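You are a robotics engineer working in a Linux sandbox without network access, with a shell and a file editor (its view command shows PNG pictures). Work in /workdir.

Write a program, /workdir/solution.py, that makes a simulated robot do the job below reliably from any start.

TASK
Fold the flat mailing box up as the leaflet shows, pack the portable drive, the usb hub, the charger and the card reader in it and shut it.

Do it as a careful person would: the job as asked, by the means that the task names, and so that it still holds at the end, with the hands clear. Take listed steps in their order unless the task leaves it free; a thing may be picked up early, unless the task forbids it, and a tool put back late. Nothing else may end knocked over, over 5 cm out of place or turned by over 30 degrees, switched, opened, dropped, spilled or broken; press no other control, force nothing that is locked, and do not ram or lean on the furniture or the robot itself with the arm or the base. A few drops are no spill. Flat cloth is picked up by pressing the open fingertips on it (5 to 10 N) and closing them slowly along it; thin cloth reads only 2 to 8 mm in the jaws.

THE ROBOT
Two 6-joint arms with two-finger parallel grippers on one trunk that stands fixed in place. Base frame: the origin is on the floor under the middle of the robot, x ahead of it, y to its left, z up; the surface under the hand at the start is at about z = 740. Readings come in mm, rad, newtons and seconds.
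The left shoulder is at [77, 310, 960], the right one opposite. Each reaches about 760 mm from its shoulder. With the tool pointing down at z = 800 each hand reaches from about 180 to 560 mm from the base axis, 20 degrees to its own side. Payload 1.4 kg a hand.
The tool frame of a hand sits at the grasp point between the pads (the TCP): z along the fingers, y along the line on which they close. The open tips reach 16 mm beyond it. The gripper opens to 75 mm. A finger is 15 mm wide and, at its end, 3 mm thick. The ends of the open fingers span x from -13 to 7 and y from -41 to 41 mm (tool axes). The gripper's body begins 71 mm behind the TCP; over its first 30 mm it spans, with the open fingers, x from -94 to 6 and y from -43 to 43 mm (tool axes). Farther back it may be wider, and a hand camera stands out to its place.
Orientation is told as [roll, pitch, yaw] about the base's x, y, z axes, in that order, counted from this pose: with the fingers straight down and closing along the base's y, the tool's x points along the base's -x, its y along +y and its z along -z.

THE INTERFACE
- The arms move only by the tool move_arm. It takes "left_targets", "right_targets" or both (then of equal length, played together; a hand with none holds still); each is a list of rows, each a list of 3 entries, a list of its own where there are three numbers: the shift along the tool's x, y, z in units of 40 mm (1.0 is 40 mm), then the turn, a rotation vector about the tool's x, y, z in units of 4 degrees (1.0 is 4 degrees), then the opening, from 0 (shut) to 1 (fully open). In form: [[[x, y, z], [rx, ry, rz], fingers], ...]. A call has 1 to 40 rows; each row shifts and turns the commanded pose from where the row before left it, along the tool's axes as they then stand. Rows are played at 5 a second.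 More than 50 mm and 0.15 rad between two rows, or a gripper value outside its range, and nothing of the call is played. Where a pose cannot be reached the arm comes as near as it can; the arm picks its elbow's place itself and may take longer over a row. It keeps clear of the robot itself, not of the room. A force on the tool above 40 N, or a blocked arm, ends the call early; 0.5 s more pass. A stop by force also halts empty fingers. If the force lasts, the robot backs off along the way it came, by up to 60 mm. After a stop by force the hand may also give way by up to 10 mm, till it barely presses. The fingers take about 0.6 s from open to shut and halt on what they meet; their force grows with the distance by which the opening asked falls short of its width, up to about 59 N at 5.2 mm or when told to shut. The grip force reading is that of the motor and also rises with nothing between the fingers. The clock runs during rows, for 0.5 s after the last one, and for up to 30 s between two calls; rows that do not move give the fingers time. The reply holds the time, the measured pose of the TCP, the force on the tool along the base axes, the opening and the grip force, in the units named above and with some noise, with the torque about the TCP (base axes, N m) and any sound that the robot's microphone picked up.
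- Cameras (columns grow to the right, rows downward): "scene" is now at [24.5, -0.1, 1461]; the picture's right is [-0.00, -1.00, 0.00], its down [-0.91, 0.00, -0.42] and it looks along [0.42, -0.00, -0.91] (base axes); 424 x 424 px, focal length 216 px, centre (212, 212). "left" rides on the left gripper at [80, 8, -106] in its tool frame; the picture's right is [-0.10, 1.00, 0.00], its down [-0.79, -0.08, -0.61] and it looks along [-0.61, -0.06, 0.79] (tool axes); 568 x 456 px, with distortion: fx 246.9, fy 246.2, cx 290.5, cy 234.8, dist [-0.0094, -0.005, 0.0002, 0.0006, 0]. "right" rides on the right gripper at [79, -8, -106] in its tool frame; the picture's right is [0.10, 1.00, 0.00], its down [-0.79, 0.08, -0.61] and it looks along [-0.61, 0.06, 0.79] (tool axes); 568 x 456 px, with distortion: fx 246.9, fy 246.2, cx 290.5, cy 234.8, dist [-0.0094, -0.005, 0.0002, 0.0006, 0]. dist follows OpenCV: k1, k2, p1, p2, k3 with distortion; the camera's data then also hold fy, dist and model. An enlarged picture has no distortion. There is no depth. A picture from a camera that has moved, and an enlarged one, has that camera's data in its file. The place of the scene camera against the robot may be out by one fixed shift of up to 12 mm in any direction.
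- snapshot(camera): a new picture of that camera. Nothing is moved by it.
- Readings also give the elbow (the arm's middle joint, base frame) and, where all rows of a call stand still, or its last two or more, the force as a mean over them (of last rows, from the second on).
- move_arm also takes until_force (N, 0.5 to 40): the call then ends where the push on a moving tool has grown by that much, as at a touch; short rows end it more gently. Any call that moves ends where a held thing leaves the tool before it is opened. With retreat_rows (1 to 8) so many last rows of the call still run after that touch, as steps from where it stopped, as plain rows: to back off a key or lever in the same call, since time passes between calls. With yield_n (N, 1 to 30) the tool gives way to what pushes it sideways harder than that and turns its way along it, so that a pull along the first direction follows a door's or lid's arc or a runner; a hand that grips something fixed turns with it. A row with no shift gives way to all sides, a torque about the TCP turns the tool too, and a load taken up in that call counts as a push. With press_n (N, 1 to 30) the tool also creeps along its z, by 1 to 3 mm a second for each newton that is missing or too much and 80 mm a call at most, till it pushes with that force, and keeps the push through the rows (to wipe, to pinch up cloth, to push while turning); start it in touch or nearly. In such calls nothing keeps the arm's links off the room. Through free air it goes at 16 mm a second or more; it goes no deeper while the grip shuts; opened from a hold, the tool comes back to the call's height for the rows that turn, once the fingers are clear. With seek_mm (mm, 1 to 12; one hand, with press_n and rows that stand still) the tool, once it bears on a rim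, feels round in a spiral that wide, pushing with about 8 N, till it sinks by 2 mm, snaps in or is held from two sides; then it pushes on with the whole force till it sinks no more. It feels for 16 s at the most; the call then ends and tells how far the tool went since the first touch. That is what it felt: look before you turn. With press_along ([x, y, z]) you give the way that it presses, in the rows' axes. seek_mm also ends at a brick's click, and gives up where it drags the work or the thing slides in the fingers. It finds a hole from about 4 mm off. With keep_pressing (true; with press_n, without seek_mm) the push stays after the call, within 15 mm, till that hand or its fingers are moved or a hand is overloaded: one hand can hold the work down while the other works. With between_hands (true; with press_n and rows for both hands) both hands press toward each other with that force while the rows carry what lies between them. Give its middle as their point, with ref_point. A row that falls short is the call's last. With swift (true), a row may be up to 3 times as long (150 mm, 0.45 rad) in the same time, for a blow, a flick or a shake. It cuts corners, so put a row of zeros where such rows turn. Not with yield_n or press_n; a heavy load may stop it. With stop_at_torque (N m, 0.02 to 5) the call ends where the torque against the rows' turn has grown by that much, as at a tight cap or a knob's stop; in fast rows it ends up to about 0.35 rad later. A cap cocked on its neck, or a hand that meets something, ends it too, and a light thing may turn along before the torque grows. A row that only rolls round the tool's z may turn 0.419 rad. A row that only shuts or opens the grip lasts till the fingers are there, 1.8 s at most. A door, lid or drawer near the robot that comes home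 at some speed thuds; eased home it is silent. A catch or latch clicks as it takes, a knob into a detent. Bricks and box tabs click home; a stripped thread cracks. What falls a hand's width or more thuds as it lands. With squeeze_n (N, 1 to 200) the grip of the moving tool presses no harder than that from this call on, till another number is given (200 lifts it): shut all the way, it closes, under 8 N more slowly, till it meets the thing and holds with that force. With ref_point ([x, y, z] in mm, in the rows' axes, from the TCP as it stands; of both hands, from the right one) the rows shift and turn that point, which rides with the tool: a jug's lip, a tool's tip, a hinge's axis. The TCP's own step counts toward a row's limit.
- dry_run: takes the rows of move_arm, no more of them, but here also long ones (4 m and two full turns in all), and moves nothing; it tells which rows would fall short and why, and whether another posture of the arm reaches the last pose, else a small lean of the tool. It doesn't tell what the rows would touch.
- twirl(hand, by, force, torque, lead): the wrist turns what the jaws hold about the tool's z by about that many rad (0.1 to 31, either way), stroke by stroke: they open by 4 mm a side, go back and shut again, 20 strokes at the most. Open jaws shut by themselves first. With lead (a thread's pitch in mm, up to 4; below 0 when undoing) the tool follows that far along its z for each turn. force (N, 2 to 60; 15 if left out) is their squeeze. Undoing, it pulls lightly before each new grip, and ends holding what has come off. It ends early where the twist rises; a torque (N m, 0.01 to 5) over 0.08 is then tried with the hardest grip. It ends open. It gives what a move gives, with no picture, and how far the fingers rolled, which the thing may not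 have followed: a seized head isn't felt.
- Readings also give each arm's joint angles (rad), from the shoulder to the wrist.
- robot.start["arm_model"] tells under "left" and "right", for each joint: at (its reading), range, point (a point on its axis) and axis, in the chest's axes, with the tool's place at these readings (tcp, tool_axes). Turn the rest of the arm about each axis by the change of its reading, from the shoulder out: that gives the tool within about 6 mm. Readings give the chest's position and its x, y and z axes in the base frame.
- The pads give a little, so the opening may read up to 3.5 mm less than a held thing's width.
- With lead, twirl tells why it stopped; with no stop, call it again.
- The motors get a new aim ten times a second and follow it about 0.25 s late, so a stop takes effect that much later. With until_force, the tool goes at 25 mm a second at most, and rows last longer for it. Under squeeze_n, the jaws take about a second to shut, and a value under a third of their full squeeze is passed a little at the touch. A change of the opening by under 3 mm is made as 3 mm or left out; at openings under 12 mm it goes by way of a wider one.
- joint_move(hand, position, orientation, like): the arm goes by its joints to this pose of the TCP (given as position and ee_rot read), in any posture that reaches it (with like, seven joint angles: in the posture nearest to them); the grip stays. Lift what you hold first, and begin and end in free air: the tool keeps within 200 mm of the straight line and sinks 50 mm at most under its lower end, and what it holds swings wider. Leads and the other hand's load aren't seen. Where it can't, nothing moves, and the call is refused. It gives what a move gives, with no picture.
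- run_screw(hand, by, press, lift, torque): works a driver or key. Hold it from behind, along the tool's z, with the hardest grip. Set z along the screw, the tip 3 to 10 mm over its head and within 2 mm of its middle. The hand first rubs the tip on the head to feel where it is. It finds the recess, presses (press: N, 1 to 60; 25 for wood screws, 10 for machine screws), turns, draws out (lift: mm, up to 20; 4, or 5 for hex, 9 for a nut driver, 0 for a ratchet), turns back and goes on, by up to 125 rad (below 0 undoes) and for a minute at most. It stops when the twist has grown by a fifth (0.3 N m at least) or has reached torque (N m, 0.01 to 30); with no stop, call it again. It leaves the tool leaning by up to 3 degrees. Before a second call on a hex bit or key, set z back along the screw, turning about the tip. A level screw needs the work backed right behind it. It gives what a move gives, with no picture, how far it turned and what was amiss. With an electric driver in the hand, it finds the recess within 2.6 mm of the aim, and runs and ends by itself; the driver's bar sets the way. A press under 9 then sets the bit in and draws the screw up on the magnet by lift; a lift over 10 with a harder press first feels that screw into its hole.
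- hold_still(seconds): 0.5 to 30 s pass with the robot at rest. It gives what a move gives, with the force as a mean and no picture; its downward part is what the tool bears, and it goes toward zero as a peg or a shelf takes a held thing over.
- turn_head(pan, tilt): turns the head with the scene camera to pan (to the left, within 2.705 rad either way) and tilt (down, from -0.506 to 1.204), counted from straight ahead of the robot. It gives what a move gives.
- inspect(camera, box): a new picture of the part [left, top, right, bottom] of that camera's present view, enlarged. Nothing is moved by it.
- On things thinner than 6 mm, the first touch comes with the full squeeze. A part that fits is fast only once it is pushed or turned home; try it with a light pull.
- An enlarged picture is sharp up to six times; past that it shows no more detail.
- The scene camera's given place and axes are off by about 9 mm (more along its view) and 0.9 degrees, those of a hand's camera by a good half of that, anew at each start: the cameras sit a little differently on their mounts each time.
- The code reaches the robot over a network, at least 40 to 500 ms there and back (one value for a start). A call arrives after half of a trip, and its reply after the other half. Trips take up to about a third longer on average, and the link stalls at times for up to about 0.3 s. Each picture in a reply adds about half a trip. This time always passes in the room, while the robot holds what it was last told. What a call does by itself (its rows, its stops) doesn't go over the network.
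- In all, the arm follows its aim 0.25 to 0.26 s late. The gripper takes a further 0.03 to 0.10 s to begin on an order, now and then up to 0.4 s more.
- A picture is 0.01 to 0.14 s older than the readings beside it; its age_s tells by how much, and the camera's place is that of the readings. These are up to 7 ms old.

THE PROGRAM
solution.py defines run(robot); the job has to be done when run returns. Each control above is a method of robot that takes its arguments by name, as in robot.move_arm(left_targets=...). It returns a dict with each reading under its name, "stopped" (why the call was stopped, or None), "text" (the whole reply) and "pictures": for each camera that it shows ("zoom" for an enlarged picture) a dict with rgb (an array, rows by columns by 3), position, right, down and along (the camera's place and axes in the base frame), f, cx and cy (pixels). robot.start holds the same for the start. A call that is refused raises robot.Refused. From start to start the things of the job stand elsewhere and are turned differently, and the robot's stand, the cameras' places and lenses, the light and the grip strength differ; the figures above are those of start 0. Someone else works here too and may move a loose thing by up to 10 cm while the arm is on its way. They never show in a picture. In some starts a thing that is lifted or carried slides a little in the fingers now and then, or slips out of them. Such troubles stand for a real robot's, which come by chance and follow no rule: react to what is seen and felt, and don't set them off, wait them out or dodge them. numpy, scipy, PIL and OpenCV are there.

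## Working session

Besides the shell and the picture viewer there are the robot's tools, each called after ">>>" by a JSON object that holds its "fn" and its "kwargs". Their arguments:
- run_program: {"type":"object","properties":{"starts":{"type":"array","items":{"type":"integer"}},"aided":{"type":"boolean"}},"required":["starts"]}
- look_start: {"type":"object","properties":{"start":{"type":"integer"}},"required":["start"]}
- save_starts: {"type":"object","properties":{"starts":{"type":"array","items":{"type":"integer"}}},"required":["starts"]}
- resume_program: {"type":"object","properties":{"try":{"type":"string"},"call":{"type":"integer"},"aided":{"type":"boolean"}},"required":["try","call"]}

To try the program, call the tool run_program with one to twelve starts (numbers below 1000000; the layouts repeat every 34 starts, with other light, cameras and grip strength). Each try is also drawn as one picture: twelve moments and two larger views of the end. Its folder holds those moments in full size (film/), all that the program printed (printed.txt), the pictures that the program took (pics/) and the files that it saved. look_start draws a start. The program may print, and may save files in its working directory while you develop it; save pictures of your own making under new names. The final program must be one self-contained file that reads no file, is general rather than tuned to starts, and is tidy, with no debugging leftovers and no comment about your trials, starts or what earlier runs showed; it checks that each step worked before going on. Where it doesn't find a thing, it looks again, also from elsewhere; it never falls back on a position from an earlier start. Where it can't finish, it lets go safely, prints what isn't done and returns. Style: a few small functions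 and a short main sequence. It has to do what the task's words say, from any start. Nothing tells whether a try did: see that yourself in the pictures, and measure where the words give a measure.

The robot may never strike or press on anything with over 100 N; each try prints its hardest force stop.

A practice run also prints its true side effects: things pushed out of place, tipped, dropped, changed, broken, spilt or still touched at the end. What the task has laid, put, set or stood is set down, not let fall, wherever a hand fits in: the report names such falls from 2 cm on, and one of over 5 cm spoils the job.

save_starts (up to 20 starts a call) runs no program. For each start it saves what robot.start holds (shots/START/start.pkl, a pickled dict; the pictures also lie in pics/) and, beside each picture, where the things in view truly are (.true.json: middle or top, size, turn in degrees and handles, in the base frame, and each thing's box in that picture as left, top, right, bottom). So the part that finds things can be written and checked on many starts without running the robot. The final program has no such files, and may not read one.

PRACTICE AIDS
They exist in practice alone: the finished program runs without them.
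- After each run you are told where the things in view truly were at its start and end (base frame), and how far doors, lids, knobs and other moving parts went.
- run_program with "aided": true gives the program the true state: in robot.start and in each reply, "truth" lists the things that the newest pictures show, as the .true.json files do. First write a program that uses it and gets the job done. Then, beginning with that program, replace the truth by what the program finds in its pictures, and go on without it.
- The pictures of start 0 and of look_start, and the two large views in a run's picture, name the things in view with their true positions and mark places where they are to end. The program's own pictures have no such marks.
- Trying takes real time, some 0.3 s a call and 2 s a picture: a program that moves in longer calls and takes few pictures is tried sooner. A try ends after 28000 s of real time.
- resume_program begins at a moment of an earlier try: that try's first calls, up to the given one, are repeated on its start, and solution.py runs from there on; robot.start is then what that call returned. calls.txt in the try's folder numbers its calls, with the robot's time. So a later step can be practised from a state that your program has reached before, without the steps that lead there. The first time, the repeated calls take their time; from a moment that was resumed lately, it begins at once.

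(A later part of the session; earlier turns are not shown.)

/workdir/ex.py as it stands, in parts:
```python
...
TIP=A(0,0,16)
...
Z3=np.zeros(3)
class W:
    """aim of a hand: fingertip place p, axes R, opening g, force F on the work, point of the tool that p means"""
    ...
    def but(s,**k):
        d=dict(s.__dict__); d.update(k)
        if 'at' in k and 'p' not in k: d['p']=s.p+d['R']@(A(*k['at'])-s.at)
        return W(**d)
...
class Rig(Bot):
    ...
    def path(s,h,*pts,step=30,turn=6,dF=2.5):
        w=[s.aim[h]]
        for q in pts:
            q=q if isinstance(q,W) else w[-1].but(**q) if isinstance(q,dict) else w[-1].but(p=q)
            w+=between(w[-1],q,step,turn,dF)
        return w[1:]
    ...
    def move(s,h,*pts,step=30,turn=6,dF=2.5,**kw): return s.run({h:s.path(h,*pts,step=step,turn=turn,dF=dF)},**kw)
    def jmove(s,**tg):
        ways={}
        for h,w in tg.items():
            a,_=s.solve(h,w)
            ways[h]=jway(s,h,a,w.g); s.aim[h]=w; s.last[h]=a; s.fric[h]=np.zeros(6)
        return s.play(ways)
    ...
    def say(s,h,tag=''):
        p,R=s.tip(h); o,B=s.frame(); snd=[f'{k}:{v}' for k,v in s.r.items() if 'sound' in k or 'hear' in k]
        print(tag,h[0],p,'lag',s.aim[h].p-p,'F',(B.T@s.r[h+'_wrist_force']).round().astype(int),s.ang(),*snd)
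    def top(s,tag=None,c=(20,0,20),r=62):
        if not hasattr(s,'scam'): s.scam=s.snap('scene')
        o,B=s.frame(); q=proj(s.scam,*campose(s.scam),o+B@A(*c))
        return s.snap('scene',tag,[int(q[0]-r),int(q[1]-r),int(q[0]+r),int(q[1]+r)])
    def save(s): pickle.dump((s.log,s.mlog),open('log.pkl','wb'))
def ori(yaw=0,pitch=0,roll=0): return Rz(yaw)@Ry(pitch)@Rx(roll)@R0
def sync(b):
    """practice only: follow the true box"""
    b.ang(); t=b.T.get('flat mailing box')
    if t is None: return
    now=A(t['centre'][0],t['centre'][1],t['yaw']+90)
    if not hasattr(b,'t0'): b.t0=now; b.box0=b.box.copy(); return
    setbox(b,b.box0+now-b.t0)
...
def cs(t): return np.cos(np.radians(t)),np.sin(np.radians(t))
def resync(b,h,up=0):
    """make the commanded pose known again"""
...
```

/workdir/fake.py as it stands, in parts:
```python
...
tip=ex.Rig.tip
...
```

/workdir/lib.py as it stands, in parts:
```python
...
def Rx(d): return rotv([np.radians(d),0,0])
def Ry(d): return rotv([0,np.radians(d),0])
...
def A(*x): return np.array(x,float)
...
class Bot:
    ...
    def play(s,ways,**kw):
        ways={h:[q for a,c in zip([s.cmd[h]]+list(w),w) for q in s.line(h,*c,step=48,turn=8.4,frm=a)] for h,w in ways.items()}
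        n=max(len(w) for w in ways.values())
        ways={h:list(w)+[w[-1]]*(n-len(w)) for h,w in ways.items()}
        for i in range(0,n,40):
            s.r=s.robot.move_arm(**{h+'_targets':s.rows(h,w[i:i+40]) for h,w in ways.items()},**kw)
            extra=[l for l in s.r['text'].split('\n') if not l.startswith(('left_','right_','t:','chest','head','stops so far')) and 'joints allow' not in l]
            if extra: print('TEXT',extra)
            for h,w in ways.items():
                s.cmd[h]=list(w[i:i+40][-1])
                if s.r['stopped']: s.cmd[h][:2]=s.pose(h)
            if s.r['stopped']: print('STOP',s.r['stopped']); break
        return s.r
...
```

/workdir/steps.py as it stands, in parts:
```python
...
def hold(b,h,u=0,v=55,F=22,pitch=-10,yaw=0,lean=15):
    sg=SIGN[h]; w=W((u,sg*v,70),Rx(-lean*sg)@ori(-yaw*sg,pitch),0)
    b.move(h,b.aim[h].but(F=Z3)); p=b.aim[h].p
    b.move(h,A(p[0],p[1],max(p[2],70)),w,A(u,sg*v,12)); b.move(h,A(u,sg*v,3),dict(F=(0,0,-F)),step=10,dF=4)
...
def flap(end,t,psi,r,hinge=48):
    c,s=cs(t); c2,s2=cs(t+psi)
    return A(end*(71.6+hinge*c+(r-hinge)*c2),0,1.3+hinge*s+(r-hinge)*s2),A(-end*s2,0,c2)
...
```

View /workdir/start0/pics/000_scene.png

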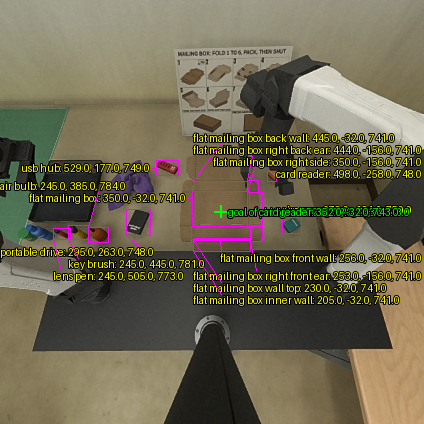

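```bash
cd /workdir; grep -n "" runs/027_start0/printed.txt | tail -45; echo; tail -30 runs/028_start0/printed.txt; ls pics tmp | head -80
```

```text
1:resync right [-0.4  0.3 -0.1] [ 0.   0.1 -0. ]
2:resync left [ 0.4 -2.2  0.5] [-0.7  0.3  0.2]
3:y0 0 160
4:y90 58 184
5:y90 75 176
6:y90 tilt 58 172
7:y70 58 184
8:y90 open 20 208
9:ROLL
10:behind r [-153.6  -73.9   55. ] lag [2.6 3.9 3. ] F [-1 -1 -1] FW=46 LBE=88 LFE=82 LS=85 RBE=92 RFE=80 RS=76 | 352,-28,741 y-2 t0
11:0 r [-52.4 -69.   84.2] lag [-19.6  -1.   -2.2] F [-6 -1  0] FW=91 IW=12 LBE=88 LFE=98 LS=85 RBE=92 RFE=93 RS=76 WT=14 | 353,-28,741 y-2 t0
12:40 r [-29.5 -68.   71.3] lag [-19.5  -2.    3.8] F [-4 -1  2] FW=92 IW=13 LBE=88 LFE=117 LS=85 RBE=92 RFE=100 RS=80 WT=46 | 353,-28,741 y-2 t0
13:90 r [-75.6 -76.4  31.5] lag [11.6  6.4 17.5] F [-1 -2  0] FW=55 IW=2 LBE=87 LFE=84 LS=86 RBE=92 RFE=82 RS=82 WT=24 | 353,-28,741 y-2 t0
14:down r [-73.1 -76.9  15.6] lag [15.1  6.9  4.4] F [-3  0  5] FW=65 LBE=87 LFE=86 LS=86 RBE=92 RFE=84 RS=80 WT=25 | 353,-28,741 y-2 t0
15:24 o24.6 f0.4 r [-74.7 -76.9  17.7] lag [13.7  6.9  2.3] F [ 0  0 -1] FW=68 LBE=87 LFE=86 LS=86 RBE=92 RFE=84 RS=80 WT=23 | 353,-28,741 y-2 t0
16:TEXT ['stopped in row 1 (right hand): the held thing left the tool; the commanded pose is now the measured one']
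17:STOP stopped in row 1 (right hand): the held thing left the tool; the commanded pose is now the measured one
18:16 o15.9 f3.0 r [-74.9 -77.1  19.8] lag [0. 0. 0.] F [-1  0 -1] FW=75 IW=-2 LBE=87 LFE=88 LS=86 RBE=92 RFE=85 RS=77 WT=16 | 353,-29,742 y-2 t0
19:12 o10.5 f3.5 r [-71.6 -75.4  21. ] lag [ 4.6  5.4 -1. ] F [0 1 1] FW=82 IW=-4 LBE=87 LFE=89 LS=85 RBE=92 RFE=87 RS=76 WT=10 | 353,-28,741 y-2 t0
20:TEXT ['stopped in row 1 (right hand): the held thing left the tool; the commanded pose is now the measured one']
21:STOP stopped in row 1 (right hand): the held thing left the tool; the commanded pose is now the measured one
22:8 o6.6 f9.2 r [-69.7 -75.1  21.5] lag [0. 0. 0.] F [ 1 -1  1] FW=88 IW=-6 LBE=87 LFE=89 LS=85 RBE=92 RFE=89 RS=75 WT=4 | 353,-28,741 y-2 t0
23:4 o5.7 f23.6 r [-69.8 -75.3  21.4] lag [ 1.5  5.3 -1.4] F [0 0 2] FW=89 IW=-1 LBE=87 LFE=90 LS=85 RBE=92 RFE=89 RS=75 WT=6 | 353,-29,742 y-2 t0
24:open r [-72.3 -74.1  19.7] lag [4.  4.1 0.3] F [0 1 0] FW=68 LBE=87 LFE=86 LS=85 RBE=92 RFE=82 RS=75 WT=20 | 357,-29,742 y-2 t0
25:rel r [-70.9 -71.   90.2] lag [ 2.6  1.  -0.2] F [0 0 0] FW=65 IW=2 LBE=87 LFE=85 LS=84 RBE=92 RFE=81 RS=75 WT=23 | 359,-30,742 y-1 t0

resync right [-0.4  0.3 -0.1] [ 0.   0.1 -0. ]
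resync left [-0.1 -2.6  0.4] [-0.6  0.3  0.1]
ROLL
behind r [-152.7  -71.7   57.4] lag [1.7 1.7 0.6] F [0 1 1] FW=46 LBE=92 LFE=83 LS=82 RBE=92 RFE=80 RS=76 | 352,-28,741 y-2 t0
track [0. 0. 0.] r [-58.1 -70.3  79.2] lag [-7.3  0.3  0.2] F [-4  0  1] FW=93 IW=8 LBE=92 LFE=112 LS=81 RBE=92 RFE=103 RS=76 WT=10 | 352,-28,741 y-2 t0
track [-1.   0.3  0.5] r [-51.8 -70.3  77.2] lag [-2.2  0.3 -2.3] F [-3 -2  3] FW=96 IW=11 LBE=92 LFE=124 LS=77 RBE=92 RFE=116 RS=75 WT=13 | 352,-28,741 y-2 t0
track [-1.1  0.4 -0.4] r [-50.7 -70.6  66.6] lag [6.1 0.6 0.3] F [-5  0  5] FW=101 IW=10 LBE=92 LFE=138 LS=71 RBE=92 RFE=147 RS=74 WT=13 | 352,-28,741 y-2 t0
track [-0.4  0.2 -0.6] r [-59.1 -72.   52. ] lag [21.8  2.   1.5] F [-4  0  8] FW=104 IW=2 LBE=92 LFE=144 LS=70 RBE=92 RFE=146 RS=70 WT=5 | 352,-28,741 y-2 t0
track [ 2.1 -0.3 -1.2] r [-78.4 -74.5  52.1] lag [14.3  4.5 -2.7] F [-6  0  8] FW=110 IW=2 LBE=92 LFE=151 LS=63 RBE=92 RFE=151 RS=63 WT=6 | 355,-30,741 y-1 t0
down r [-64.7 -74.2  46.3] lag [  8.7   4.2 -18.3] F [-5  1 22] FW=118 IW=2 LBE=92 LFE=159 LS=53 RBE=92 RFE=160 RS=53 WT=7 | 355,-30,741 y-1 t0
down r [-56.7 -74.1  42.7] lag [  0.2   4.1 -24.7] F [-3 -1 24] FW=124 IW=2 LBE=92 LFE=162 LS=45 RBE=92 RFE=162 RS=45 WT=8 | 355,-30,741 y-1 t0
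24 o23.4 f0.2 r [-51.8 -72.8  42.1] lag [ -9.2   2.8 -22.1] F [ 1 -1 13] FW=127 IW=2 LBE=92 LFE=155 LS=38 RBE=92 RFE=155 RS=38 WT=6 | 355,-30,741 y-1 t0
16 o15.6 f0.5 r [-48.3 -72.6  41.9] lag [-16.7   2.6 -21.9] F [ 2  0 12] FW=127 IW=2 LBE=92 LFE=152 LS=37 RBE=92 RFE=152 RS=37 WT=4 | 355,-30,741 y-1 t0
12 o12.0 f1.3 r [-46.5 -72.8  42. ] lag [-20.5   2.8 -22. ] F [ 2 -1 12] FW=128 IW=2 LBE=92 LFE=151 LS=36 RBE=92 RFE=151 RS=36 WT=3 | 355,-30,741 y-1 t0
8 o8.1 f1.1 r [-51.2 -71.5  38.9] lag [-17.1   1.5 -18.9] F [ 2 -1  9] FW=124 IW=1 LBE=92 LFE=147 LS=37 RBE=92 RFE=147 RS=37 WT=1 | 355,-30,741 y-1 t0
4 o4.2 f1.4 r [-49.5 -71.3  38.6] lag [-18.8   1.3 -18.6] F [ 2 -2  8] FW=124 IW=1 LBE=92 LFE=148 LS=37 RBE=92 RFE=148 RS=37 WT=1 | 355,-30,741 y-1 t0
open r [-56.6 -71.9  37.5] lag [-11.7   1.9 -17.5] F [-1  0 10] FW=126 IW=1 LBE=92 LFE=150 LS=37 RBE=92 RFE=150 RS=36 WT=1 | 355,-30,741 y-1 t0
rel r [-70.  -73.3  90.3] lag [ 1.7  3.3 -0.3] F [-1  0 -1] FW=95 IW=2 LBE=92 LFE=100 LS=59 RBE=92 RFE=100 RS=59 WT=2 | 355,-30,741 y-1 t0
pics:

tmp:
a.png
b.png
pnp.pkl
```

View /workdir/runs/028_start0/pics/183_zoom.png

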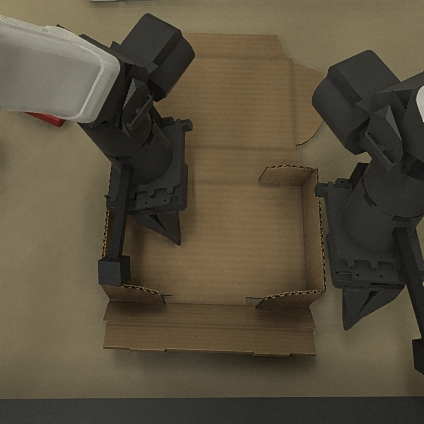

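```bash
cd /workdir; cat >> steps.py <<'E'
def curl(b,h,v=-55,d=14):
    sg=SIGN[h]; C=A(-7.5,0,16); S=C+d*A(-.707,0,-.707)
    def edge(t,psi,pitch,F,back=0):
        p,T=flap(-1,t,psi,95); return W(p-(1.3+back)*T+A(0,v,0),Rx(-12*sg)@ori(0,pitch),0,F,S)
    def face(psi,pitch,F,rho=33,t=90):
        p,T=flap(-1,t,psi,48+rho); return W(p-1.3*T+A(0,v,0),Rx(-12*sg)@ori(0,pitch),0,F,C if psi<95 else A(6.5,0,16) if psi>125 else TIP)
    w=edge(46,0,3,Z3); b.move(h,A(*b.aim[h].p[:2],115)); b.move(h,w.but(p=w.p+A(-12,0,30)),w.but(p=w.p+A(-10,0,0))); b.say(h,'behind')
    for w in (edge(55,0,3,(1.5,0,-0.5)),edge(70,2,5,(2.5,0,-1)),edge(85,8,12,(3,0,-2)),edge(90,22,20,(2.5,0,-7)),edge(90,40,20,(2.2,0,-6)),edge(90,60,20,(2,0,-5))):
        b.move(h,w,step=6); b.say(h,'edge')
    for psi,pitch,F in ((75,20,(2,0,-7.5)),(90,18,(1.5,0,-8)),(110,15,(0,0,-8.5)),(130,12,(-2.5,0,-8)),(150,10,(-5,0,-6.5)),(165,10,(-7,0,-4.5)),(178,10,(-8,0,-2))):
        b.move(h,face(psi,pitch,F),step=5); b.say(h,psi)
    b.top()
    b.move(h,face(150,10,(-2,0,-2)),face(120,10,Z3),face(80,10,Z3),A(-40,v,100),step=10); b.say(h,'rel')
E
cat > solution.py <<'E'
import sys; sys.path.insert(0,'/workdir')
from steps import *
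def run(robot):
    b=Rig(robot,'/workdir/cal0.pkl')
    try: go(b)
    finally: b.save()
def go(b):
    b.t0=A(350,-32,0); b.box0=b.box.copy()
    resync(b,'right'); resync(b,'left',50); b.top(); b.move('right',A(-120,-120,110)); sync(b)
    hold(b,'left',u=42,v=12,F=24,pitch=0,lean=22); sync(b); print('ROLL')
    curl(b,'right'); b.top()
E
python3 fake.py
```

```text
ROLL
ok 34.99999999999999
```

>>> {"fn": "resume_program", "kwargs": {"try": "runs/026_start0", "call": 139, "aided": true}}

```text
start 0: the program ran to its end; ended at 360 s after 27 calls; force stops 0; side effects: parcel is still touched; picture: runs/029_start0/film.png
truly, at the start (base frame, mm): flat mailing box middle [350.0, -32.0, 741.0], turned -90.0 degrees; portable drive middle [295.0, 263.0, 748.0], turned -107.0 degrees; flat mailing box inside top [352.0, -32.0, 743.0], turned -90.0 degrees; usb hub middle [529.0, 177.0, 749.0], turned -27.0 degrees; charger middle [278.0, -281.0, 750.0], turned 28.0 degrees; card reader middle [498.0, -258.0, 748.0], turned -143.0 degrees; key brush middle [245.0, 445.0, 781.0], turned -90.0 degrees; lens pen middle [245.0, 505.0, 773.0], turned -90.0 degrees; flat mailing box right side middle [350.0, -156.0, 741.0], turned to 0.0 degrees (shut 90.0, open 0.0); flat mailing box right front ear middle [253.0, -156.0, 741.0], turned to -0.0 degrees (shut 90.0, open 0.0); air bulb middle [245.0, 385.0, 784.0], turned -90.0 degrees; flat mailing box front wall middle [256.0, -32.0, 741.0], turned to -0.0 degrees (shut 90.0, open 0.0); flat mailing box wall top middle [230.0, -32.0, 741.0], turned to -0.0 degrees (shut 90.0, open 0.0); flat mailing box inner wall middle [205.0, -32.0, 741.0], turned to 0.0 degrees (shut 90.0, open 0.0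); flat mailing box right back ear middle [444.0, -156.0, 741.0], turned to 0.0 degrees (shut 90.0, open 0.0); flat mailing box back wall middle [445.0, -32.0, 741.0], turned to -0.0 degrees (shut 90.0, open 0.0)
truly, at the end (base frame, mm): flat mailing box middle [352.0, -28.0, 741.0], turned -92.0 degrees; portable drive middle [295.0, 263.0, 748.0], turned -107.0 degrees; flat mailing box inside top [354.0, -28.0, 743.0], turned -92.0 degrees; usb hub middle [529.0, 177.0, 749.0], turned -27.0 degrees; charger middle [278.0, -281.0, 750.0], turned 28.0 degrees; card reader middle [498.0, -258.0, 748.0], turned -143.0 degrees; flat mailing box back wall middle [446.0, -32.0, 741.0], turned to 0.2 degrees (shut 90.0, open 0.0); flat mailing box left back ear middle [423.0, 47.0, 766.0], turned to 92.3 degrees (shut 90.0, open 0.0); flat mailing box inner wall middle [261.0, -24.0, 805.0], turned to 1.4 degrees (shut 90.0, open 0.0); flat mailing box left side middle [356.0, 76.0, 764.0], turned to 84.6 degrees (shut 90.0, open 0.0); flat mailing box right front ear middle [276.0, -102.0, 768.0], turned to 81.2 degrees (shut 90.0, open 0.0); flat mailing box right back ear middle [416.0, -110.0, 767.0], turned to 92.2 degrees (shut 90.0, open 0.0); flat mailing box wall top middle [254.0, -24.0, 781.0], turned to 52.3 degrees (shut 90.0, open 0.0); flat mailing box right side middle [347.0, -133.0, 764.0], turned to 81.8 degrees (shut 90.0, open 0.0); flat mailing box front wall middle [267.0, -24.0, 760.0], turned to 52.6 degrees (shut 90.0, open 0.0); flat mailing box left front ear middle [284.0, 50.0, 767.0], turned to 83.2 degrees (shut 90.0, open 0.0)
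truly, parts that move: flat mailing box right side turns from 90 (shut) to 0 (open) degrees: 0 at the start, 0 to 91.8 on the way, 81.8 at the end; flat mailing box right front ear turns from 90 (shut) to 0 (open) degrees: -0 at the start, -0 to 113.5 on the way, 81.2 at the end; flat mailing box front wall turns from 90 (shut) to 0 (open) degrees: -0 at the start, -0 to 93.5 on the way, 52.6 at the end; flat mailing box wall top turns from 90 (shut) to 0 (open) degrees: -0 at the start, -0.3 to 94.7 on the way, 52.3 at the end; flat mailing box inner wall turns from 90 (shut) to 0 (open) degrees: 0 at the start, 0 to 14.4 on the way, 1.4 at the end; flat mailing box right back ear turns from 90 (shut) to 0 (open) degrees: 0 at the start, 0 to 92.2 on the way, 92.2 at the end; flat mailing box back wall turns from 90 (shut) to 0 (open) degrees: -0 at the start, -0 to 0.2 on the way, 0.2 at the end; flat mailing box left side turns from 90 (shut) to 0 (open) degrees: 82.5 at the start, 80.7 to 91.8 on the way, 84.6 at the end
resync right [-0.4  0.3 -0.1] [ 0.   0.1 -0. ]
resync left [-0.4 -3.2  0.6] [-0.7  0.3  0. ]
ROLL
behind r [-149.2  -57.8   67.1] lag [0.7 2.8 1.6] F [ 0 -1  0] FW=46 LBE=92 LFE=83 LS=82 RBE=92 RFE=80 RS=76 | 352,-28,741 y-2 t0
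edge r [-128.3  -55.4   78.4] lag [ 1.2  0.4 -0. ] F [-3  0  2] FW=51 LBE=92 LFE=83 LS=82 RBE=92 RFE=80 RS=76 | 352,-28,741 y-2 t0
edge r [-103.3  -55.5   92.6] lag [-0.4  0.5 -1.9] F [-3 -1  3] FW=66 IW=2 LBE=92 LFE=85 LS=82 RBE=92 RFE=82 RS=76 WT=2 | 352,-28,741 y-2 t0
edge r [-67.5 -55.4  99.3] lag [-7.2  0.4 -3.2] F [-2 -2  3] FW=85 IW=4 LBE=92 LFE=88 LS=81 RBE=92 RFE=88 RS=76 WT=5 | 352,-28,741 y-2 t0
edge r [-42.4 -55.6  92.6] lag [-12.8   0.6   0.7] F [-2 -1  8] FW=91 IW=13 LBE=92 LFE=96 LS=81 RBE=92 RFE=94 RS=76 WT=14 | 352,-28,741 y-2 t0
edge r [-29.9 -55.8  85. ] lag [-12.5   0.8   1.1] F [-2 -1  6] FW=92 IW=14 LBE=92 LFE=101 LS=81 RBE=92 RFE=97 RS=77 WT=28 | 352,-28,741 y-2 t0
edge r [-27.2 -56.8  71.1] lag [-4.4  1.8  2.8] F [-4  0  4] FW=93 IW=14 LBE=92 LFE=110 LS=81 RBE=92 RFE=104 RS=78 WT=43 | 352,-28,741 y-2 t0
75 r [-39.9 -58.   56.6] lag [-0.2  3.   2.5] F [-3 -1  7] FW=94 IW=13 LBE=92 LFE=114 LS=81 RBE=92 RFE=110 RS=80 WT=56 | 352,-28,741 y-2 t0
90 r [-40.5 -56.9  54.2] lag [ 1.9  1.9 -3.6] F [1 0 9] FW=93 IW=12 LBE=92 LFE=113 LS=81 RBE=92 RFE=112 RS=81 WT=62 | 352,-28,741 y-2 t0
110 r [-48.1 -57.4  52.7] lag [  8.    2.4 -13.5] F [ 0 -1 12] FW=92 IW=12 LBE=92 LFE=114 LS=84 RBE=92 RFE=114 RS=84 WT=70 | 352,-28,741 y-2 t0
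130 r [-55.5 -57.4  46.5] lag [ 10.1   2.4 -17.5] F [ 4 -2 16] FW=91 IW=12 LBE=92 LFE=109 LS=92 RBE=92 RFE=109 RS=92 WT=87 | 352,-28,741 y-2 t0
150 r [-57.9 -57.5  45.4] lag [  3.9   2.5 -24.1] F [ 7 -5 19] FW=91 IW=12 LBE=92 LFE=109 LS=92 RBE=92 RFE=109 RS=92 WT=87 | 352,-28,741 y-2 t0
165 r [-65.3 -57.9  45.7] lag [  3.5   2.9 -27.9] F [ 7 -6 18] FW=86 IW=12 LBE=92 LFE=102 LS=92 RBE=92 RFE=102 RS=92 WT=93 | 352,-28,741 y-2 t0
178 r [-67.9 -57.9  45.6] lag [ -1.3   2.9 -29.2] F [12 -7 20] FW=84 IW=12 LBE=92 LFE=99 LS=92 RBE=92 RFE=98 RS=92 WT=95 | 352,-28,741 y-2 t0
rel r [-40.3 -53.1 101.6] lag [ 0.3 -1.9 -1.6] F [ 1  0 -1] FW=53 IW=1 LBE=92 LFE=83 LS=85 RBE=92 RFE=81 RS=82 WT=52 | 352,-28,741 y-2 t0
```

```bash
cd /workdir; python3 - <<'E'
s=open('steps.py').read()
s=s.replace("edge(85,8,12,(3,0,-2)),edge(90,22,20,(2.5,0,-7)),edge(90,40,20,(2.2,0,-6)),edge(90,60,20,(2,0,-5))","edge(85,8,12,(3,0,-2)),edge(88,26,20,(2.5,0,-7)),edge(87,45,20,(1.5,0,-6)),edge(85,65,20,(0.6,0,-5))")
s=s.replace("((75,20,(2,0,-7.5)),(90,18,(1.5,0,-8)),(110,15,(0,0,-8.5)),(130,12,(-2.5,0,-8)),(150,10,(-5,0,-6.5)),(165,10,(-7,0,-4.5)),(178,10,(-8,0,-2)))","((80,20,(0.3,0,-7.5)),(95,18,(0,0,-8.5)),(110,15,(-0.5,0,-9)),(130,12,(-2.5,0,-9)),(150,10,(-5,0,-7.5)),(165,10,(-7,0,-5.5)),(178,10,(-9,0,-3)))")
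s=s.replace("def face(psi,pitch,F,rho=33,t=90)","def face(psi,pitch,F,rho=33,t=85)")
open('steps.py','w').write(s)
E
python3 fake.py; cat runs/029_start0/calls.txt | tail -32 | cut -c1-150
```

```text
ROLL
ok 34.99999999999999
135 319.5 s move_arm
136 321.2 s move_arm
137 322.7 s move_arm
138 325.2 s move_arm
139 325.5 s inspect
140 326.5 s joint_move
141 327.6 s move_arm
142 328.6 s joint_move
143 328.8 s snapshot
144 329.1 s inspect
145 330.3 s move_arm
146 331.2 s move_arm
147 333.3 s move_arm
148 335.4 s move_arm
149 336.4 s move_arm
150 338.3 s move_arm
151 339.8 s move_arm
152 341.5 s move_arm
153 343.2 s move_arm
154 344.7 s move_arm
155 346.1 s move_arm
156 347.4 s move_arm
157 348.7 s move_arm
158 349.8 s move_arm
159 351.1 s move_arm
160 352.4 s move_arm
161 353.8 s move_arm
162 354.9 s move_arm
163 356.0 s move_arm
164 356.2 s inspect
165 359.7 s move_arm
166 359.9 s inspect
```

>>> {"fn": "resume_program", "kwargs": {"try": "runs/026_start0", "call": 139, "aided": true}}

```text
start 0: the program ran to its end; ended at 360 s after 27 calls; force stops 0; side effects: parcel is still touched; picture: runs/030_start0/film.png
truly, at the start (base frame, mm): flat mailing box middle [350.0, -32.0, 741.0], turned -90.0 degrees; portable drive middle [295.0, 263.0, 748.0], turned -107.0 degrees; flat mailing box inside top [352.0, -32.0, 743.0], turned -90.0 degrees; usb hub middle [529.0, 177.0, 749.0], turned -27.0 degrees; charger middle [278.0, -281.0, 750.0], turned 28.0 degrees; card reader middle [498.0, -258.0, 748.0], turned -143.0 degrees; key brush middle [245.0, 445.0, 781.0], turned -90.0 degrees; lens pen middle [245.0, 505.0, 773.0], turned -90.0 degrees; flat mailing box right side middle [350.0, -156.0, 741.0], turned to 0.0 degrees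 (shut 90.0, open 0.0); flat mailing box right front ear middle [253.0, -156.0, 741.0], turned to -0.0 degrees (shut 90.0, open 0.0); air bulb middle [245.0, 385.0, 784.0], turned -90.0 degrees; flat mailing box front wall middle [256.0, -32.0, 741.0], turned to -0.0 degrees (shut 90.0, open 0.0); flat mailing box wall top middle [230.0, -32.0, 741.0], turned to -0.0 degrees (shut 90.0, open 0.0); flat mailing box inner wall middle [205.0, -32.0, 741.0], turned to 0.0 degrees (shut 90.0, open 0.0); flat mailing box right back ear middle [444.0, -156.0, 741.0], turned to 0.0 degrees (shut 90.0, open 0.0); flat mailing box back wall middle [445.0, -32.0, 741.0], turned to -0.0 degrees (shut 90.0, open 0.0)
truly, at the end (base frame, mm): flat mailing box middle [352.0, -28.0, 741.0], turned -92.0 degrees; portable drive middle [295.0, 263.0, 748.0], turned -107.0 degrees; flat mailing box inside top [354.0, -28.0, 743.0], turned -92.0 degrees; usb hub middle [529.0, 177.0, 749.0], turned -27.0 degrees; charger middle [278.0, -281.0, 750.0], turned 28.0 degrees; card reader middle [498.0, -258.0, 748.0], turned -143.0 degrees; flat mailing box back wall middle [446.0, -32.0, 741.0], turned to 0.2 degrees (shut 90.0, open 0.0); flat mailing box left back ear middle [423.0, 47.0, 766.0], turned to 92.3 degrees (shut 90.0, open 0.0); flat mailing box inner wall middle [266.0, -25.0, 804.0], turned to 1.5 degrees (shut 90.0, open 0.0); flat mailing box left side middle [357.0, 75.0, 764.0], turned to 84.5 degrees (shut 90.0, open 0.0); flat mailing box right front ear middle [277.0, -102.0, 768.0], turned to 81.3 degrees (shut 90.0, open 0.0); flat mailing box right back ear middle [416.0, -110.0, 767.0], turned to 92.2 degrees (shut 90.0, open 0.0); flat mailing box wall top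 middle [255.0, -24.0, 781.0], turned to 59.9 degrees (shut 90.0, open 0.0); flat mailing box right side middle [348.0, -133.0, 764.0], turned to 81.8 degrees (shut 90.0, open 0.0); flat mailing box front wall middle [267.0, -25.0, 760.0], turned to 53.1 degrees (shut 90.0, open 0.0); flat mailing box left front ear middle [284.0, 50.0, 767.0], turned to 83.3 degrees (shut 90.0, open 0.0)
truly, parts that move: flat mailing box right side turns from 90 (shut) to 0 (open) degrees: 0 at the start, 0 to 90.4 on the way, 81.8 at the end; flat mailing box right front ear turns from 90 (shut) to 0 (open) degrees: -0 at the start, -0 to 110.8 on the way, 81.3 at the end; flat mailing box front wall turns from 90 (shut) to 0 (open) degrees: -0 at the start, -0 to 93.8 on the way, 53.1 at the end; flat mailing box wall top turns from 90 (shut) to 0 (open) degrees: -0 at the start, -0.3 to 110.3 on the way, 59.9 at the end; flat mailing box inner wall turns from 90 (shut) to 0 (open) degrees: 0 at the start, 0 to 14.3 on the way, 1.5 at the end; flat mailing box right back ear turns from 90 (shut) to 0 (open) degrees: 0 at the start, 0 to 92.2 on the way, 92.2 at the end; flat mailing box back wall turns from 90 (shut) to 0 (open) degrees: -0 at the start, -0 to 0.2 on the way, 0.2 at the end; flat mailing box left side turns from 90 (shut) to 0 (open) degrees: 82.5 at the start, 80 to 90.1 on the way, 84.5 at the end
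resync right [-0.4  0.3 -0.1] [ 0.   0.1 -0. ]
resync left [-0.4 -3.2  0.6] [-0.7  0.3  0. ]
ROLL
behind r [-148.7  -57.3   67.1] lag [0.2 2.3 1.7] F [0 0 1] FW=46 LBE=92 LFE=83 LS=82 RBE=92 RFE=80 RS=76 | 352,-28,741 y-2 t0
edge r [-127.7  -54.3   78.8] lag [ 0.6 -0.7 -0.4] F [-3  0  2] FW=51 LBE=92 LFE=83 LS=82 RBE=92 RFE=80 RS=76 | 352,-28,741 y-2 t0
edge r [-102.4  -54.4   93.3] lag [-1.4 -0.6 -2.6] F [-4 -2  4] FW=66 IW=2 LBE=92 LFE=85 LS=82 RBE=92 RFE=82 RS=76 WT=2 | 352,-28,741 y-2 t0
edge r [-67.5 -54.3 100. ] lag [-7.1 -0.7 -3.8] F [-4 -1  4] FW=84 IW=4 LBE=92 LFE=88 LS=81 RBE=92 RFE=88 RS=76 WT=5 | 352,-28,741 y-2 t0
edge r [-41.9 -54.2  93.3] lag [-13.5  -0.8  -0.5] F [-2 -2  7] FW=91 IW=14 LBE=92 LFE=92 LS=81 RBE=92 RFE=93 RS=76 WT=15 | 352,-28,741 y-2 t0
edge r [-32.  -54.3  87.1] lag [-11.7  -0.7  -2.1] F [-1 -1  7] FW=91 IW=14 LBE=92 LFE=96 LS=81 RBE=92 RFE=96 RS=76 WT=26 | 352,-28,741 y-2 t0
edge r [-28.6 -55.3  72.3] lag [-7.2  0.3  1.4] F [-2 -1  5] FW=92 IW=13 LBE=92 LFE=101 LS=81 RBE=92 RFE=100 RS=79 WT=43 | 352,-28,741 y-2 t0
80 r [-49.6 -59.5  56.4] lag [5.3 4.5 2.5] F [-4  0  6] FW=93 IW=11 LBE=92 LFE=111 LS=81 RBE=92 RFE=106 RS=79 WT=50 | 352,-28,741 y-2 t0
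95 r [-63.6 -63.3  53.8] lag [20.9  8.3 -3.4] F [-4  0  9] FW=94 IW=8 LBE=92 LFE=118 LS=80 RBE=92 RFE=110 RS=79 WT=54 | 352,-28,741 y-2 t0
110 r [-67.  -63.3  51.9] lag [ 23.4   8.3 -10.1] F [ 0  1 13] FW=94 IW=6 LBE=92 LFE=115 LS=80 RBE=92 RFE=111 RS=79 WT=55 | 352,-28,741 y-2 t0
130 r [-75.6 -63.   53.5] lag [ 27.6   8.  -22.2] F [ 2 -2 18] FW=93 IW=6 LBE=92 LFE=105 LS=80 RBE=92 RFE=106 RS=79 WT=55 | 352,-28,741 y-2 t0
150 r [-108.3  -64.9   42. ] lag [ 52.5   9.9 -19.1] F [-1  0 10] FW=45 IW=9 LBE=92 LFE=86 LS=86 RBE=92 RFE=85 RS=86 WT=102 | 352,-28,741 y-2 t0
165 r [-114.5  -64.1   37.2] lag [ 51.2   9.1 -18.7] F [ 2  2 12] FW=36 IW=9 LBE=92 LFE=87 LS=90 RBE=92 RFE=86 RS=90 WT=110 | 352,-28,741 y-2 t0
178 r [-129.2  -68.3   33.4] lag [ 58.7  13.3 -16.9] F [0 0 6] FW=39 IW=8 LBE=92 LFE=88 LS=90 RBE=92 RFE=88 RS=90 WT=110 | 352,-28,741 y-2 t0
rel r [-40.9 -54.4 100.2] lag [ 0.9 -0.6 -0.2] F [ 1  0 -1] FW=53 IW=2 LBE=92 LFE=83 LS=85 RBE=92 RFE=81 RS=82 WT=60 | 352,-28,741 y-2 t0
```

```bash
cd /workdir; python3 - <<'E'
s=open('steps.py').read()
s=s[:s.index('def curl')]
s+='''def curl(b,h,v=-55,d=14):
    sg=SIGN[h]; C=A(-7.5,0,16); S=C+d*A(-.707,0,-.707)
    def edge(t,psi,pitch,F,at=S,r=95):
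        p,T=flap(-1,t,psi,r); return W(p-1.3*T+A(0,v,0),Rx(-12*sg)@ori(0,pitch),0,F,at)
    w=edge(46,0,3,Z3); b.move(h,A(*b.aim[h].p[:2],115)); b.move(h,w.but(p=w.p+A(-12,0,30)),w.but(p=w.p+A(-10,0,0))); b.say(h,'behind')
    b.move(h,edge(55,0,3,(1.5,0,-0.5)),edge(70,2,5,(2.5,0,-1)),edge(85,8,12,(3,0,-2)),edge(90,26,20,(2.5,0,-7)),edge(90,42,20,(2,0,-6)),edge(90,60,20,(2,0,-5)),step=6); b.say(h,'edge')
    b.move(h,edge(90,75,20,(2,0,-7.5),C,81),edge(90,90,18,(1.5,0,-9),C,81),edge(90,100,18,(1,0,-13),C,81),step=5); b.say(h,'press')
    b.move(h,edge(80,80,20,(0,0,-3),C,81),edge(60,60,20,Z3,C,95),A(-110,v,105),step=10); b.say(h,'rel')
def tuck_in(b,h,v=-70):
    sg=SIGN[h]; R=ori(-90*sg)
    def face(t,psi,F,rho=40,tilt=0):
        p,T=flap(-1,t,psi,48+rho); k=np.clip((t+psi-180)/20,-1,1); return W(p-1.3*T+A(0,v,0),Ry(tilt)@R,0,F,(0,3*k,16))
    w=face(52,48,Z3); b.jmove(**{h:w.but(p=w.p+A(-16,0,25))}); b.move(h,w.but(p=w.p+A(-14,0,0))); b.say(h,'behind')
    for w in (face(58,58,(1,0,-0.5)),face(65,72,(1.2,0,-2.5)),face(68,88,(0.8,0,-4.5)),face(72,105,(0,0,-8)),face(82,115,(-1,0,-10),38),face(88,130,(-4,0,-9),37),face(89,150,(-7,0,-7),36,5),face(90,168,(-9,0,-5),36,10),face(90,180,(-11,0,-3),36,10)):
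        b.move(h,w,step=5); b.say(h,w.p)
    b.top()
    b.move(h,face(90,160,(-2,0,-1),36,10),face(90,130,Z3,45),A(-15,v,100),step=10); b.say(h,'rel')
'''
open('steps.py','w').write(s)
s=open('solution.py').read()
s=s.replace("curl(b,'right'); b.top()","curl(b,'right'); tuck_in(b,'right'); b.top()")
open('solution.py','w').write(s)
E
python3 fake.py
```

```text
ROLL
ok 46.6
```

>>> {"fn": "resume_program", "kwargs": {"try": "runs/026_start0", "call": 139, "aided": true}}

```text
start 0: the program ran to its end; ended at 372 s after 28 calls; force stops 1, the hardest at 40 N; side effects: parcel back is still touched; parcel left back ear is still touched; picture: runs/031_start0/film.png
truly, at the start (base frame, mm): flat mailing box middle [350.0, -32.0, 741.0], turned -90.0 degrees; portable drive middle [295.0, 263.0, 748.0], turned -107.0 degrees; flat mailing box inside top [352.0, -32.0, 743.0], turned -90.0 degrees; usb hub middle [529.0, 177.0, 749.0], turned -27.0 degrees; charger middle [278.0, -281.0, 750.0], turned 28.0 degrees; card reader middle [498.0, -258.0, 748.0], turned -143.0 degrees; key brush middle [245.0, 445.0, 781.0], turned -90.0 degrees; lens pen middle [245.0, 505.0, 773.0], turned -90.0 degrees; flat mailing box right side middle [350.0, -156.0, 741.0], turned to 0.0 degrees (shut 90.0, open 0.0); flat mailing box right front ear middle [253.0, -156.0, 741.0], turned to -0.0 degrees (shut 90.0, open 0.0); air bulb middle [245.0, 385.0, 784.0], turned -90.0 degrees; flat mailing box front wall middle [256.0, -32.0, 741.0], turned to -0.0 degrees (shut 90.0, open 0.0); flat mailing box wall top middle [230.0, -32.0, 741.0], turned to -0.0 degrees (shut 90.0, open 0.0); flat mailing box inner wall middle [205.0, -32.0, 741.0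], turned to 0.0 degrees (shut 90.0, open 0.0); flat mailing box right back ear middle [444.0, -156.0, 741.0], turned to 0.0 degrees (shut 90.0, open 0.0); flat mailing box back wall middle [445.0, -32.0, 741.0], turned to -0.0 degrees (shut 90.0, open 0.0)
truly, at the end (base frame, mm): flat mailing box middle [268.0, -36.0, 741.0], turned -100.0 degrees; portable drive middle [295.0, 263.0, 748.0], turned -107.0 degrees; flat mailing box inside top [269.0, -37.0, 743.0], turned -100.0 degrees; usb hub middle [529.0, 177.0, 749.0], turned -27.0 degrees; charger middle [278.0, -281.0, 750.0], turned 28.0 degrees; card reader middle [498.0, -258.0, 748.0], turned -143.0 degrees; flat mailing box left back ear middle [367.0, 30.0, 764.0], turned to 45.6 degrees (shut 90.0, open 0.0); flat mailing box back wall middle [360.0, -53.0, 741.0], turned to -0.0 degrees (shut 90.0, open 0.0); flat mailing box lid middle [448.0, -70.0, 741.0], turned to 0.0 degrees (shut 90.0, open 0.0); flat mailing box right back ear middle [320.0, -127.0, 767.0], turned to 91.4 degrees (shut 90.0, open 0.0); flat mailing box left lid wing middle [471.0, 42.0, 742.0], turned to 0.2 degrees (shut 90.0, open 0.0); flat mailing box left side middle [286.0, 63.0, 764.0], turned to 91.0 degrees (shut 90.0, open 0.0); flat mailing box right side middle [249.0, -139.0, 764.0], turned to 81.8 degrees (shut 90.0, open 0.0); flat mailing box lid flap middle [531.0, -85.0, 742.0], turned to 0.0 degrees (shut 90.0, open 0.0); flat mailing box right front ear middle [182.0, -98.0, 768.0], turned to 80.9 degrees (shut 90.0, open 0.0); flat mailing box inner wall middle [187.0, -21.0, 800.0], turned to 25.3 degrees (shut 90.0, open 0.0)
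truly, parts that move: flat mailing box right side turns from 90 (shut) to 0 (open) degrees: 0 at the start, 0 to 90.8 on the way, 81.8 at the end; flat mailing box right front ear turns from 90 (shut) to 0 (open) degrees: -0 at the start, -0 to 113 on the way, 80.9 at the end; flat mailing box front wall turns from 90 (shut) to 0 (open) degrees: -0 at the start, -0 to 92.9 on the way, 88.2 at the end; flat mailing box wall top turns from 90 (shut) to 0 (open) degrees: -0 at the start, -0.3 to 99.2 on the way, 96.8 at the end; flat mailing box inner wall turns from 90 (shut) to 0 (open) degrees: 0 at the start, 0 to 49 on the way, 25.3 at the end; flat mailing box right back ear turns from 90 (shut) to 0 (open) degrees: 0 at the start, 0 to 92.2 on the way, 91.4 at the end; flat mailing box back wall turns from 90 (shut) to 0 (open) degrees: -0 at the start, -0 to 0.2 on the way, -0 at the end; flat mailing box left side turns from 90 (shut) to 0 (open) degrees: 82.5 at the start, 80.9 to 91.1 on the way, 91 at the end
67.1] lag [0.2 1.9 1.6] F [0 0 0] FW=46 LBE=92 LFE=83 LS=82 RBE=92 RFE=80 RS=76 | 352,-28,741 y-2 t0
edge r [-28.  -57.3  70. ] lag [-3.5  2.3  3.9] F [-3  1  5] FW=93 IW=13 LBE=92 LFE=108 LS=81 RBE=92 RFE=104 RS=78 WT=44 | 352,-28,741 y-2 t0
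press r [-41.1 -57.4  49.7] lag [ 2.2  2.4 -4.9] F [ 0 -1 17] FW=92 IW=13 LBE=92 LFE=114 LS=84 RBE=92 RFE=113 RS=84 WT=70 | 352,-28,741 y-2 t0
rel r [-109.4  -55.1  103.9] lag [-0.6  0.1  1.1] F [2 0 0] FW=52 IW=2 LBE=92 LFE=83 LS=84 RBE=92 RFE=81 RS=82 WT=35 | 352,-28,741 y-2 t0
behind r [-110.   -70.7   78.2] lag [0.5 0.7 0.6] F [-1 -1  1] FW=52 IW=2 LBE=92 LFE=83 LS=84 RBE=92 RFE=81 RS=82 WT=35 | 352,-28,741 y-2 t0
[-80.7 -70.   78.5] r [-79.5 -70.7  77.9] lag [-1.1  0.7  0.7] F [-2 -2  0] FW=64 IW=2 LBE=92 LFE=85 LS=83 RBE=92 RFE=83 RS=80 WT=40 | 352,-28,741 y-2 t0
[-63.5 -70.   73. ] r [-62.5 -70.8  71. ] lag [-1.   0.8  2.1] F [-2  0  1] FW=79 IW=2 LBE=92 LFE=88 LS=82 RBE=92 RFE=87 RS=79 WT=43 | 352,-28,741 y-2 t0
[-53.6 -70.   63.3] r [-55.4 -71.   61.6] lag [1.9 1.  1.6] F [-2 -1  4] FW=88 IW=3 LBE=92 LFE=93 LS=82 RBE=92 RFE=94 RS=80 WT=47 | 352,-28,741 y-2 t0
[-46.6 -70.   50.3] r [-51.9 -71.1  54.2] lag [ 5.4  1.1 -3.8] F [-3  0 11] FW=91 IW=9 LBE=92 LFE=100 LS=84 RBE=92 RFE=100 RS=84 WT=63 | 352,-28,741 y-2 t0
[-41.6 -70.   39. ] r [-53.7 -71.4  42.8] lag [12.1  1.4 -3.8] F [ 0  1 13] FW=91 IW=12 LBE=92 LFE=94 LS=91 RBE=92 RFE=94 RS=91 WT=98 | 352,-28,741 y-2 t0
[-43.3 -70.   27.5] r [-57.4 -70.3  40.1] lag [ 14.1   0.3 -12.6] F [ 1  1 20] FW=91 IW=21 LBE=92 LFE=93 LS=91 RBE=92 RFE=93 RS=91 WT=99 | 352,-28,741 y-2 t0
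[-52.8 -70.   19.1] r [-60.6 -71.2  37.4] lag [  7.8   1.2 -18.3] F [ 6 -1 19] FW=91 IW=40 LBE=92 LFE=92 LS=91 RBE=92 RFE=92 RS=91 WT=99 | 352,-28,741 y-2 t0
TEXT ['stopped in row 1 (right hand): the force on the tool passed its limit at 40 N (the readings are from after the stop); the commanded pose is now the measured one']
STOP stopped in row 1 (right hand): the force on the tool passed its limit at 40 N (the readings are from after the stop); the commanded pose is now the measured one
[-62.8 -70.   14.4] r [-47.2 -69.9  26.1] lag [0. 0. 0.] F [2 0 2] FW=87 IW=40 LBE=92 LFE=89 LS=89 RBE=92 RFE=89 RS=89 WT=92 | 347,-29,741 y-4 t0
[-70.3 -70.   13.3] r [-141.1  -86.3   19.8] lag [70.8 16.3 -6.5] F [4 1 2] FW=88 IW=49 LBE=46 LS=91 RBE=91 RFE=90 RS=90 WT=97 | 268,-37,741 y-10 t0
rel r [-22.9 -72.3  97.3] lag [7.9 2.3 2.7] F [ 0  0 -1] IW=25 LBE=46 LS=91 RBE=91 RFE=81 RS=82 | 268,-36,741 y-10 t0
```

```bash
cd /workdir; python3 - <<'E'
s=open('steps.py').read()
s=s[:s.index('def tuck_in')]
s+='''def tuck_in(b,h,v=-70):
    sg=SIGN[h]; R=ori(-90*sg); c=A(-69,v,46.3)
    def face(t,psi,F,rho=41):
        p,T=flap(-1,t,psi,48+rho); return W(p-1.3*T+A(0,v,0),R,0,F,(0,-3,16))
    w=face(52,40,Z3); b.jmove(**{h:w.but(p=w.p+A(-16,0,25))}); b.move(h,w.but(p=w.p+A(-14,0,0))); b.say(h,'behind')
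    b.move(h,face(64,42,(1,0,-0.3)),face(78,46,(2,0,-1.3)),face(87,52,(2.5,0,-3)),step=6); f=4; goal=0
    for k in range(22):
        d=b.tip(h,TIP)[0]-c; th=np.degrees(np.arctan2(d[0],d[2]))%360; b.say(h,f'th{th:.0f} r{np.hypot(d[0],d[2]):.0f} f{f:.1f}')
        if th>178: break
        if k: f=np.clip(f+(goal-th-3)*0.2,3,12)
        goal=th+12; co,si=cs(goal); c2,s2=cs(th+6+np.interp(th,[60,110,170],[8,0,-12])); rho=np.interp(goal,[90,130,175],[39,35,31])
        b.move(h,W(c+rho*A(si,0,co),Ry(np.interp(goal,[120,170],[0,10]))@R,0,f*A(c2,0,-s2)),step=4)
    b.top()
    b.move(h,dict(F=Z3),A(-45,v,20),A(-15,v,50),A(-15,v,100),step=10); b.say(h,'rel')
'''
open('steps.py','w').write(s)
s=open('lib.py').read()
s=s.replace("print('STOP',s.r['stopped']); break","raise RuntimeError(s.r['stopped'])")
open('lib.py','w').write(s)
E
python3 fake.py
```

```text
ROLL
ok 43.800000000000004
```

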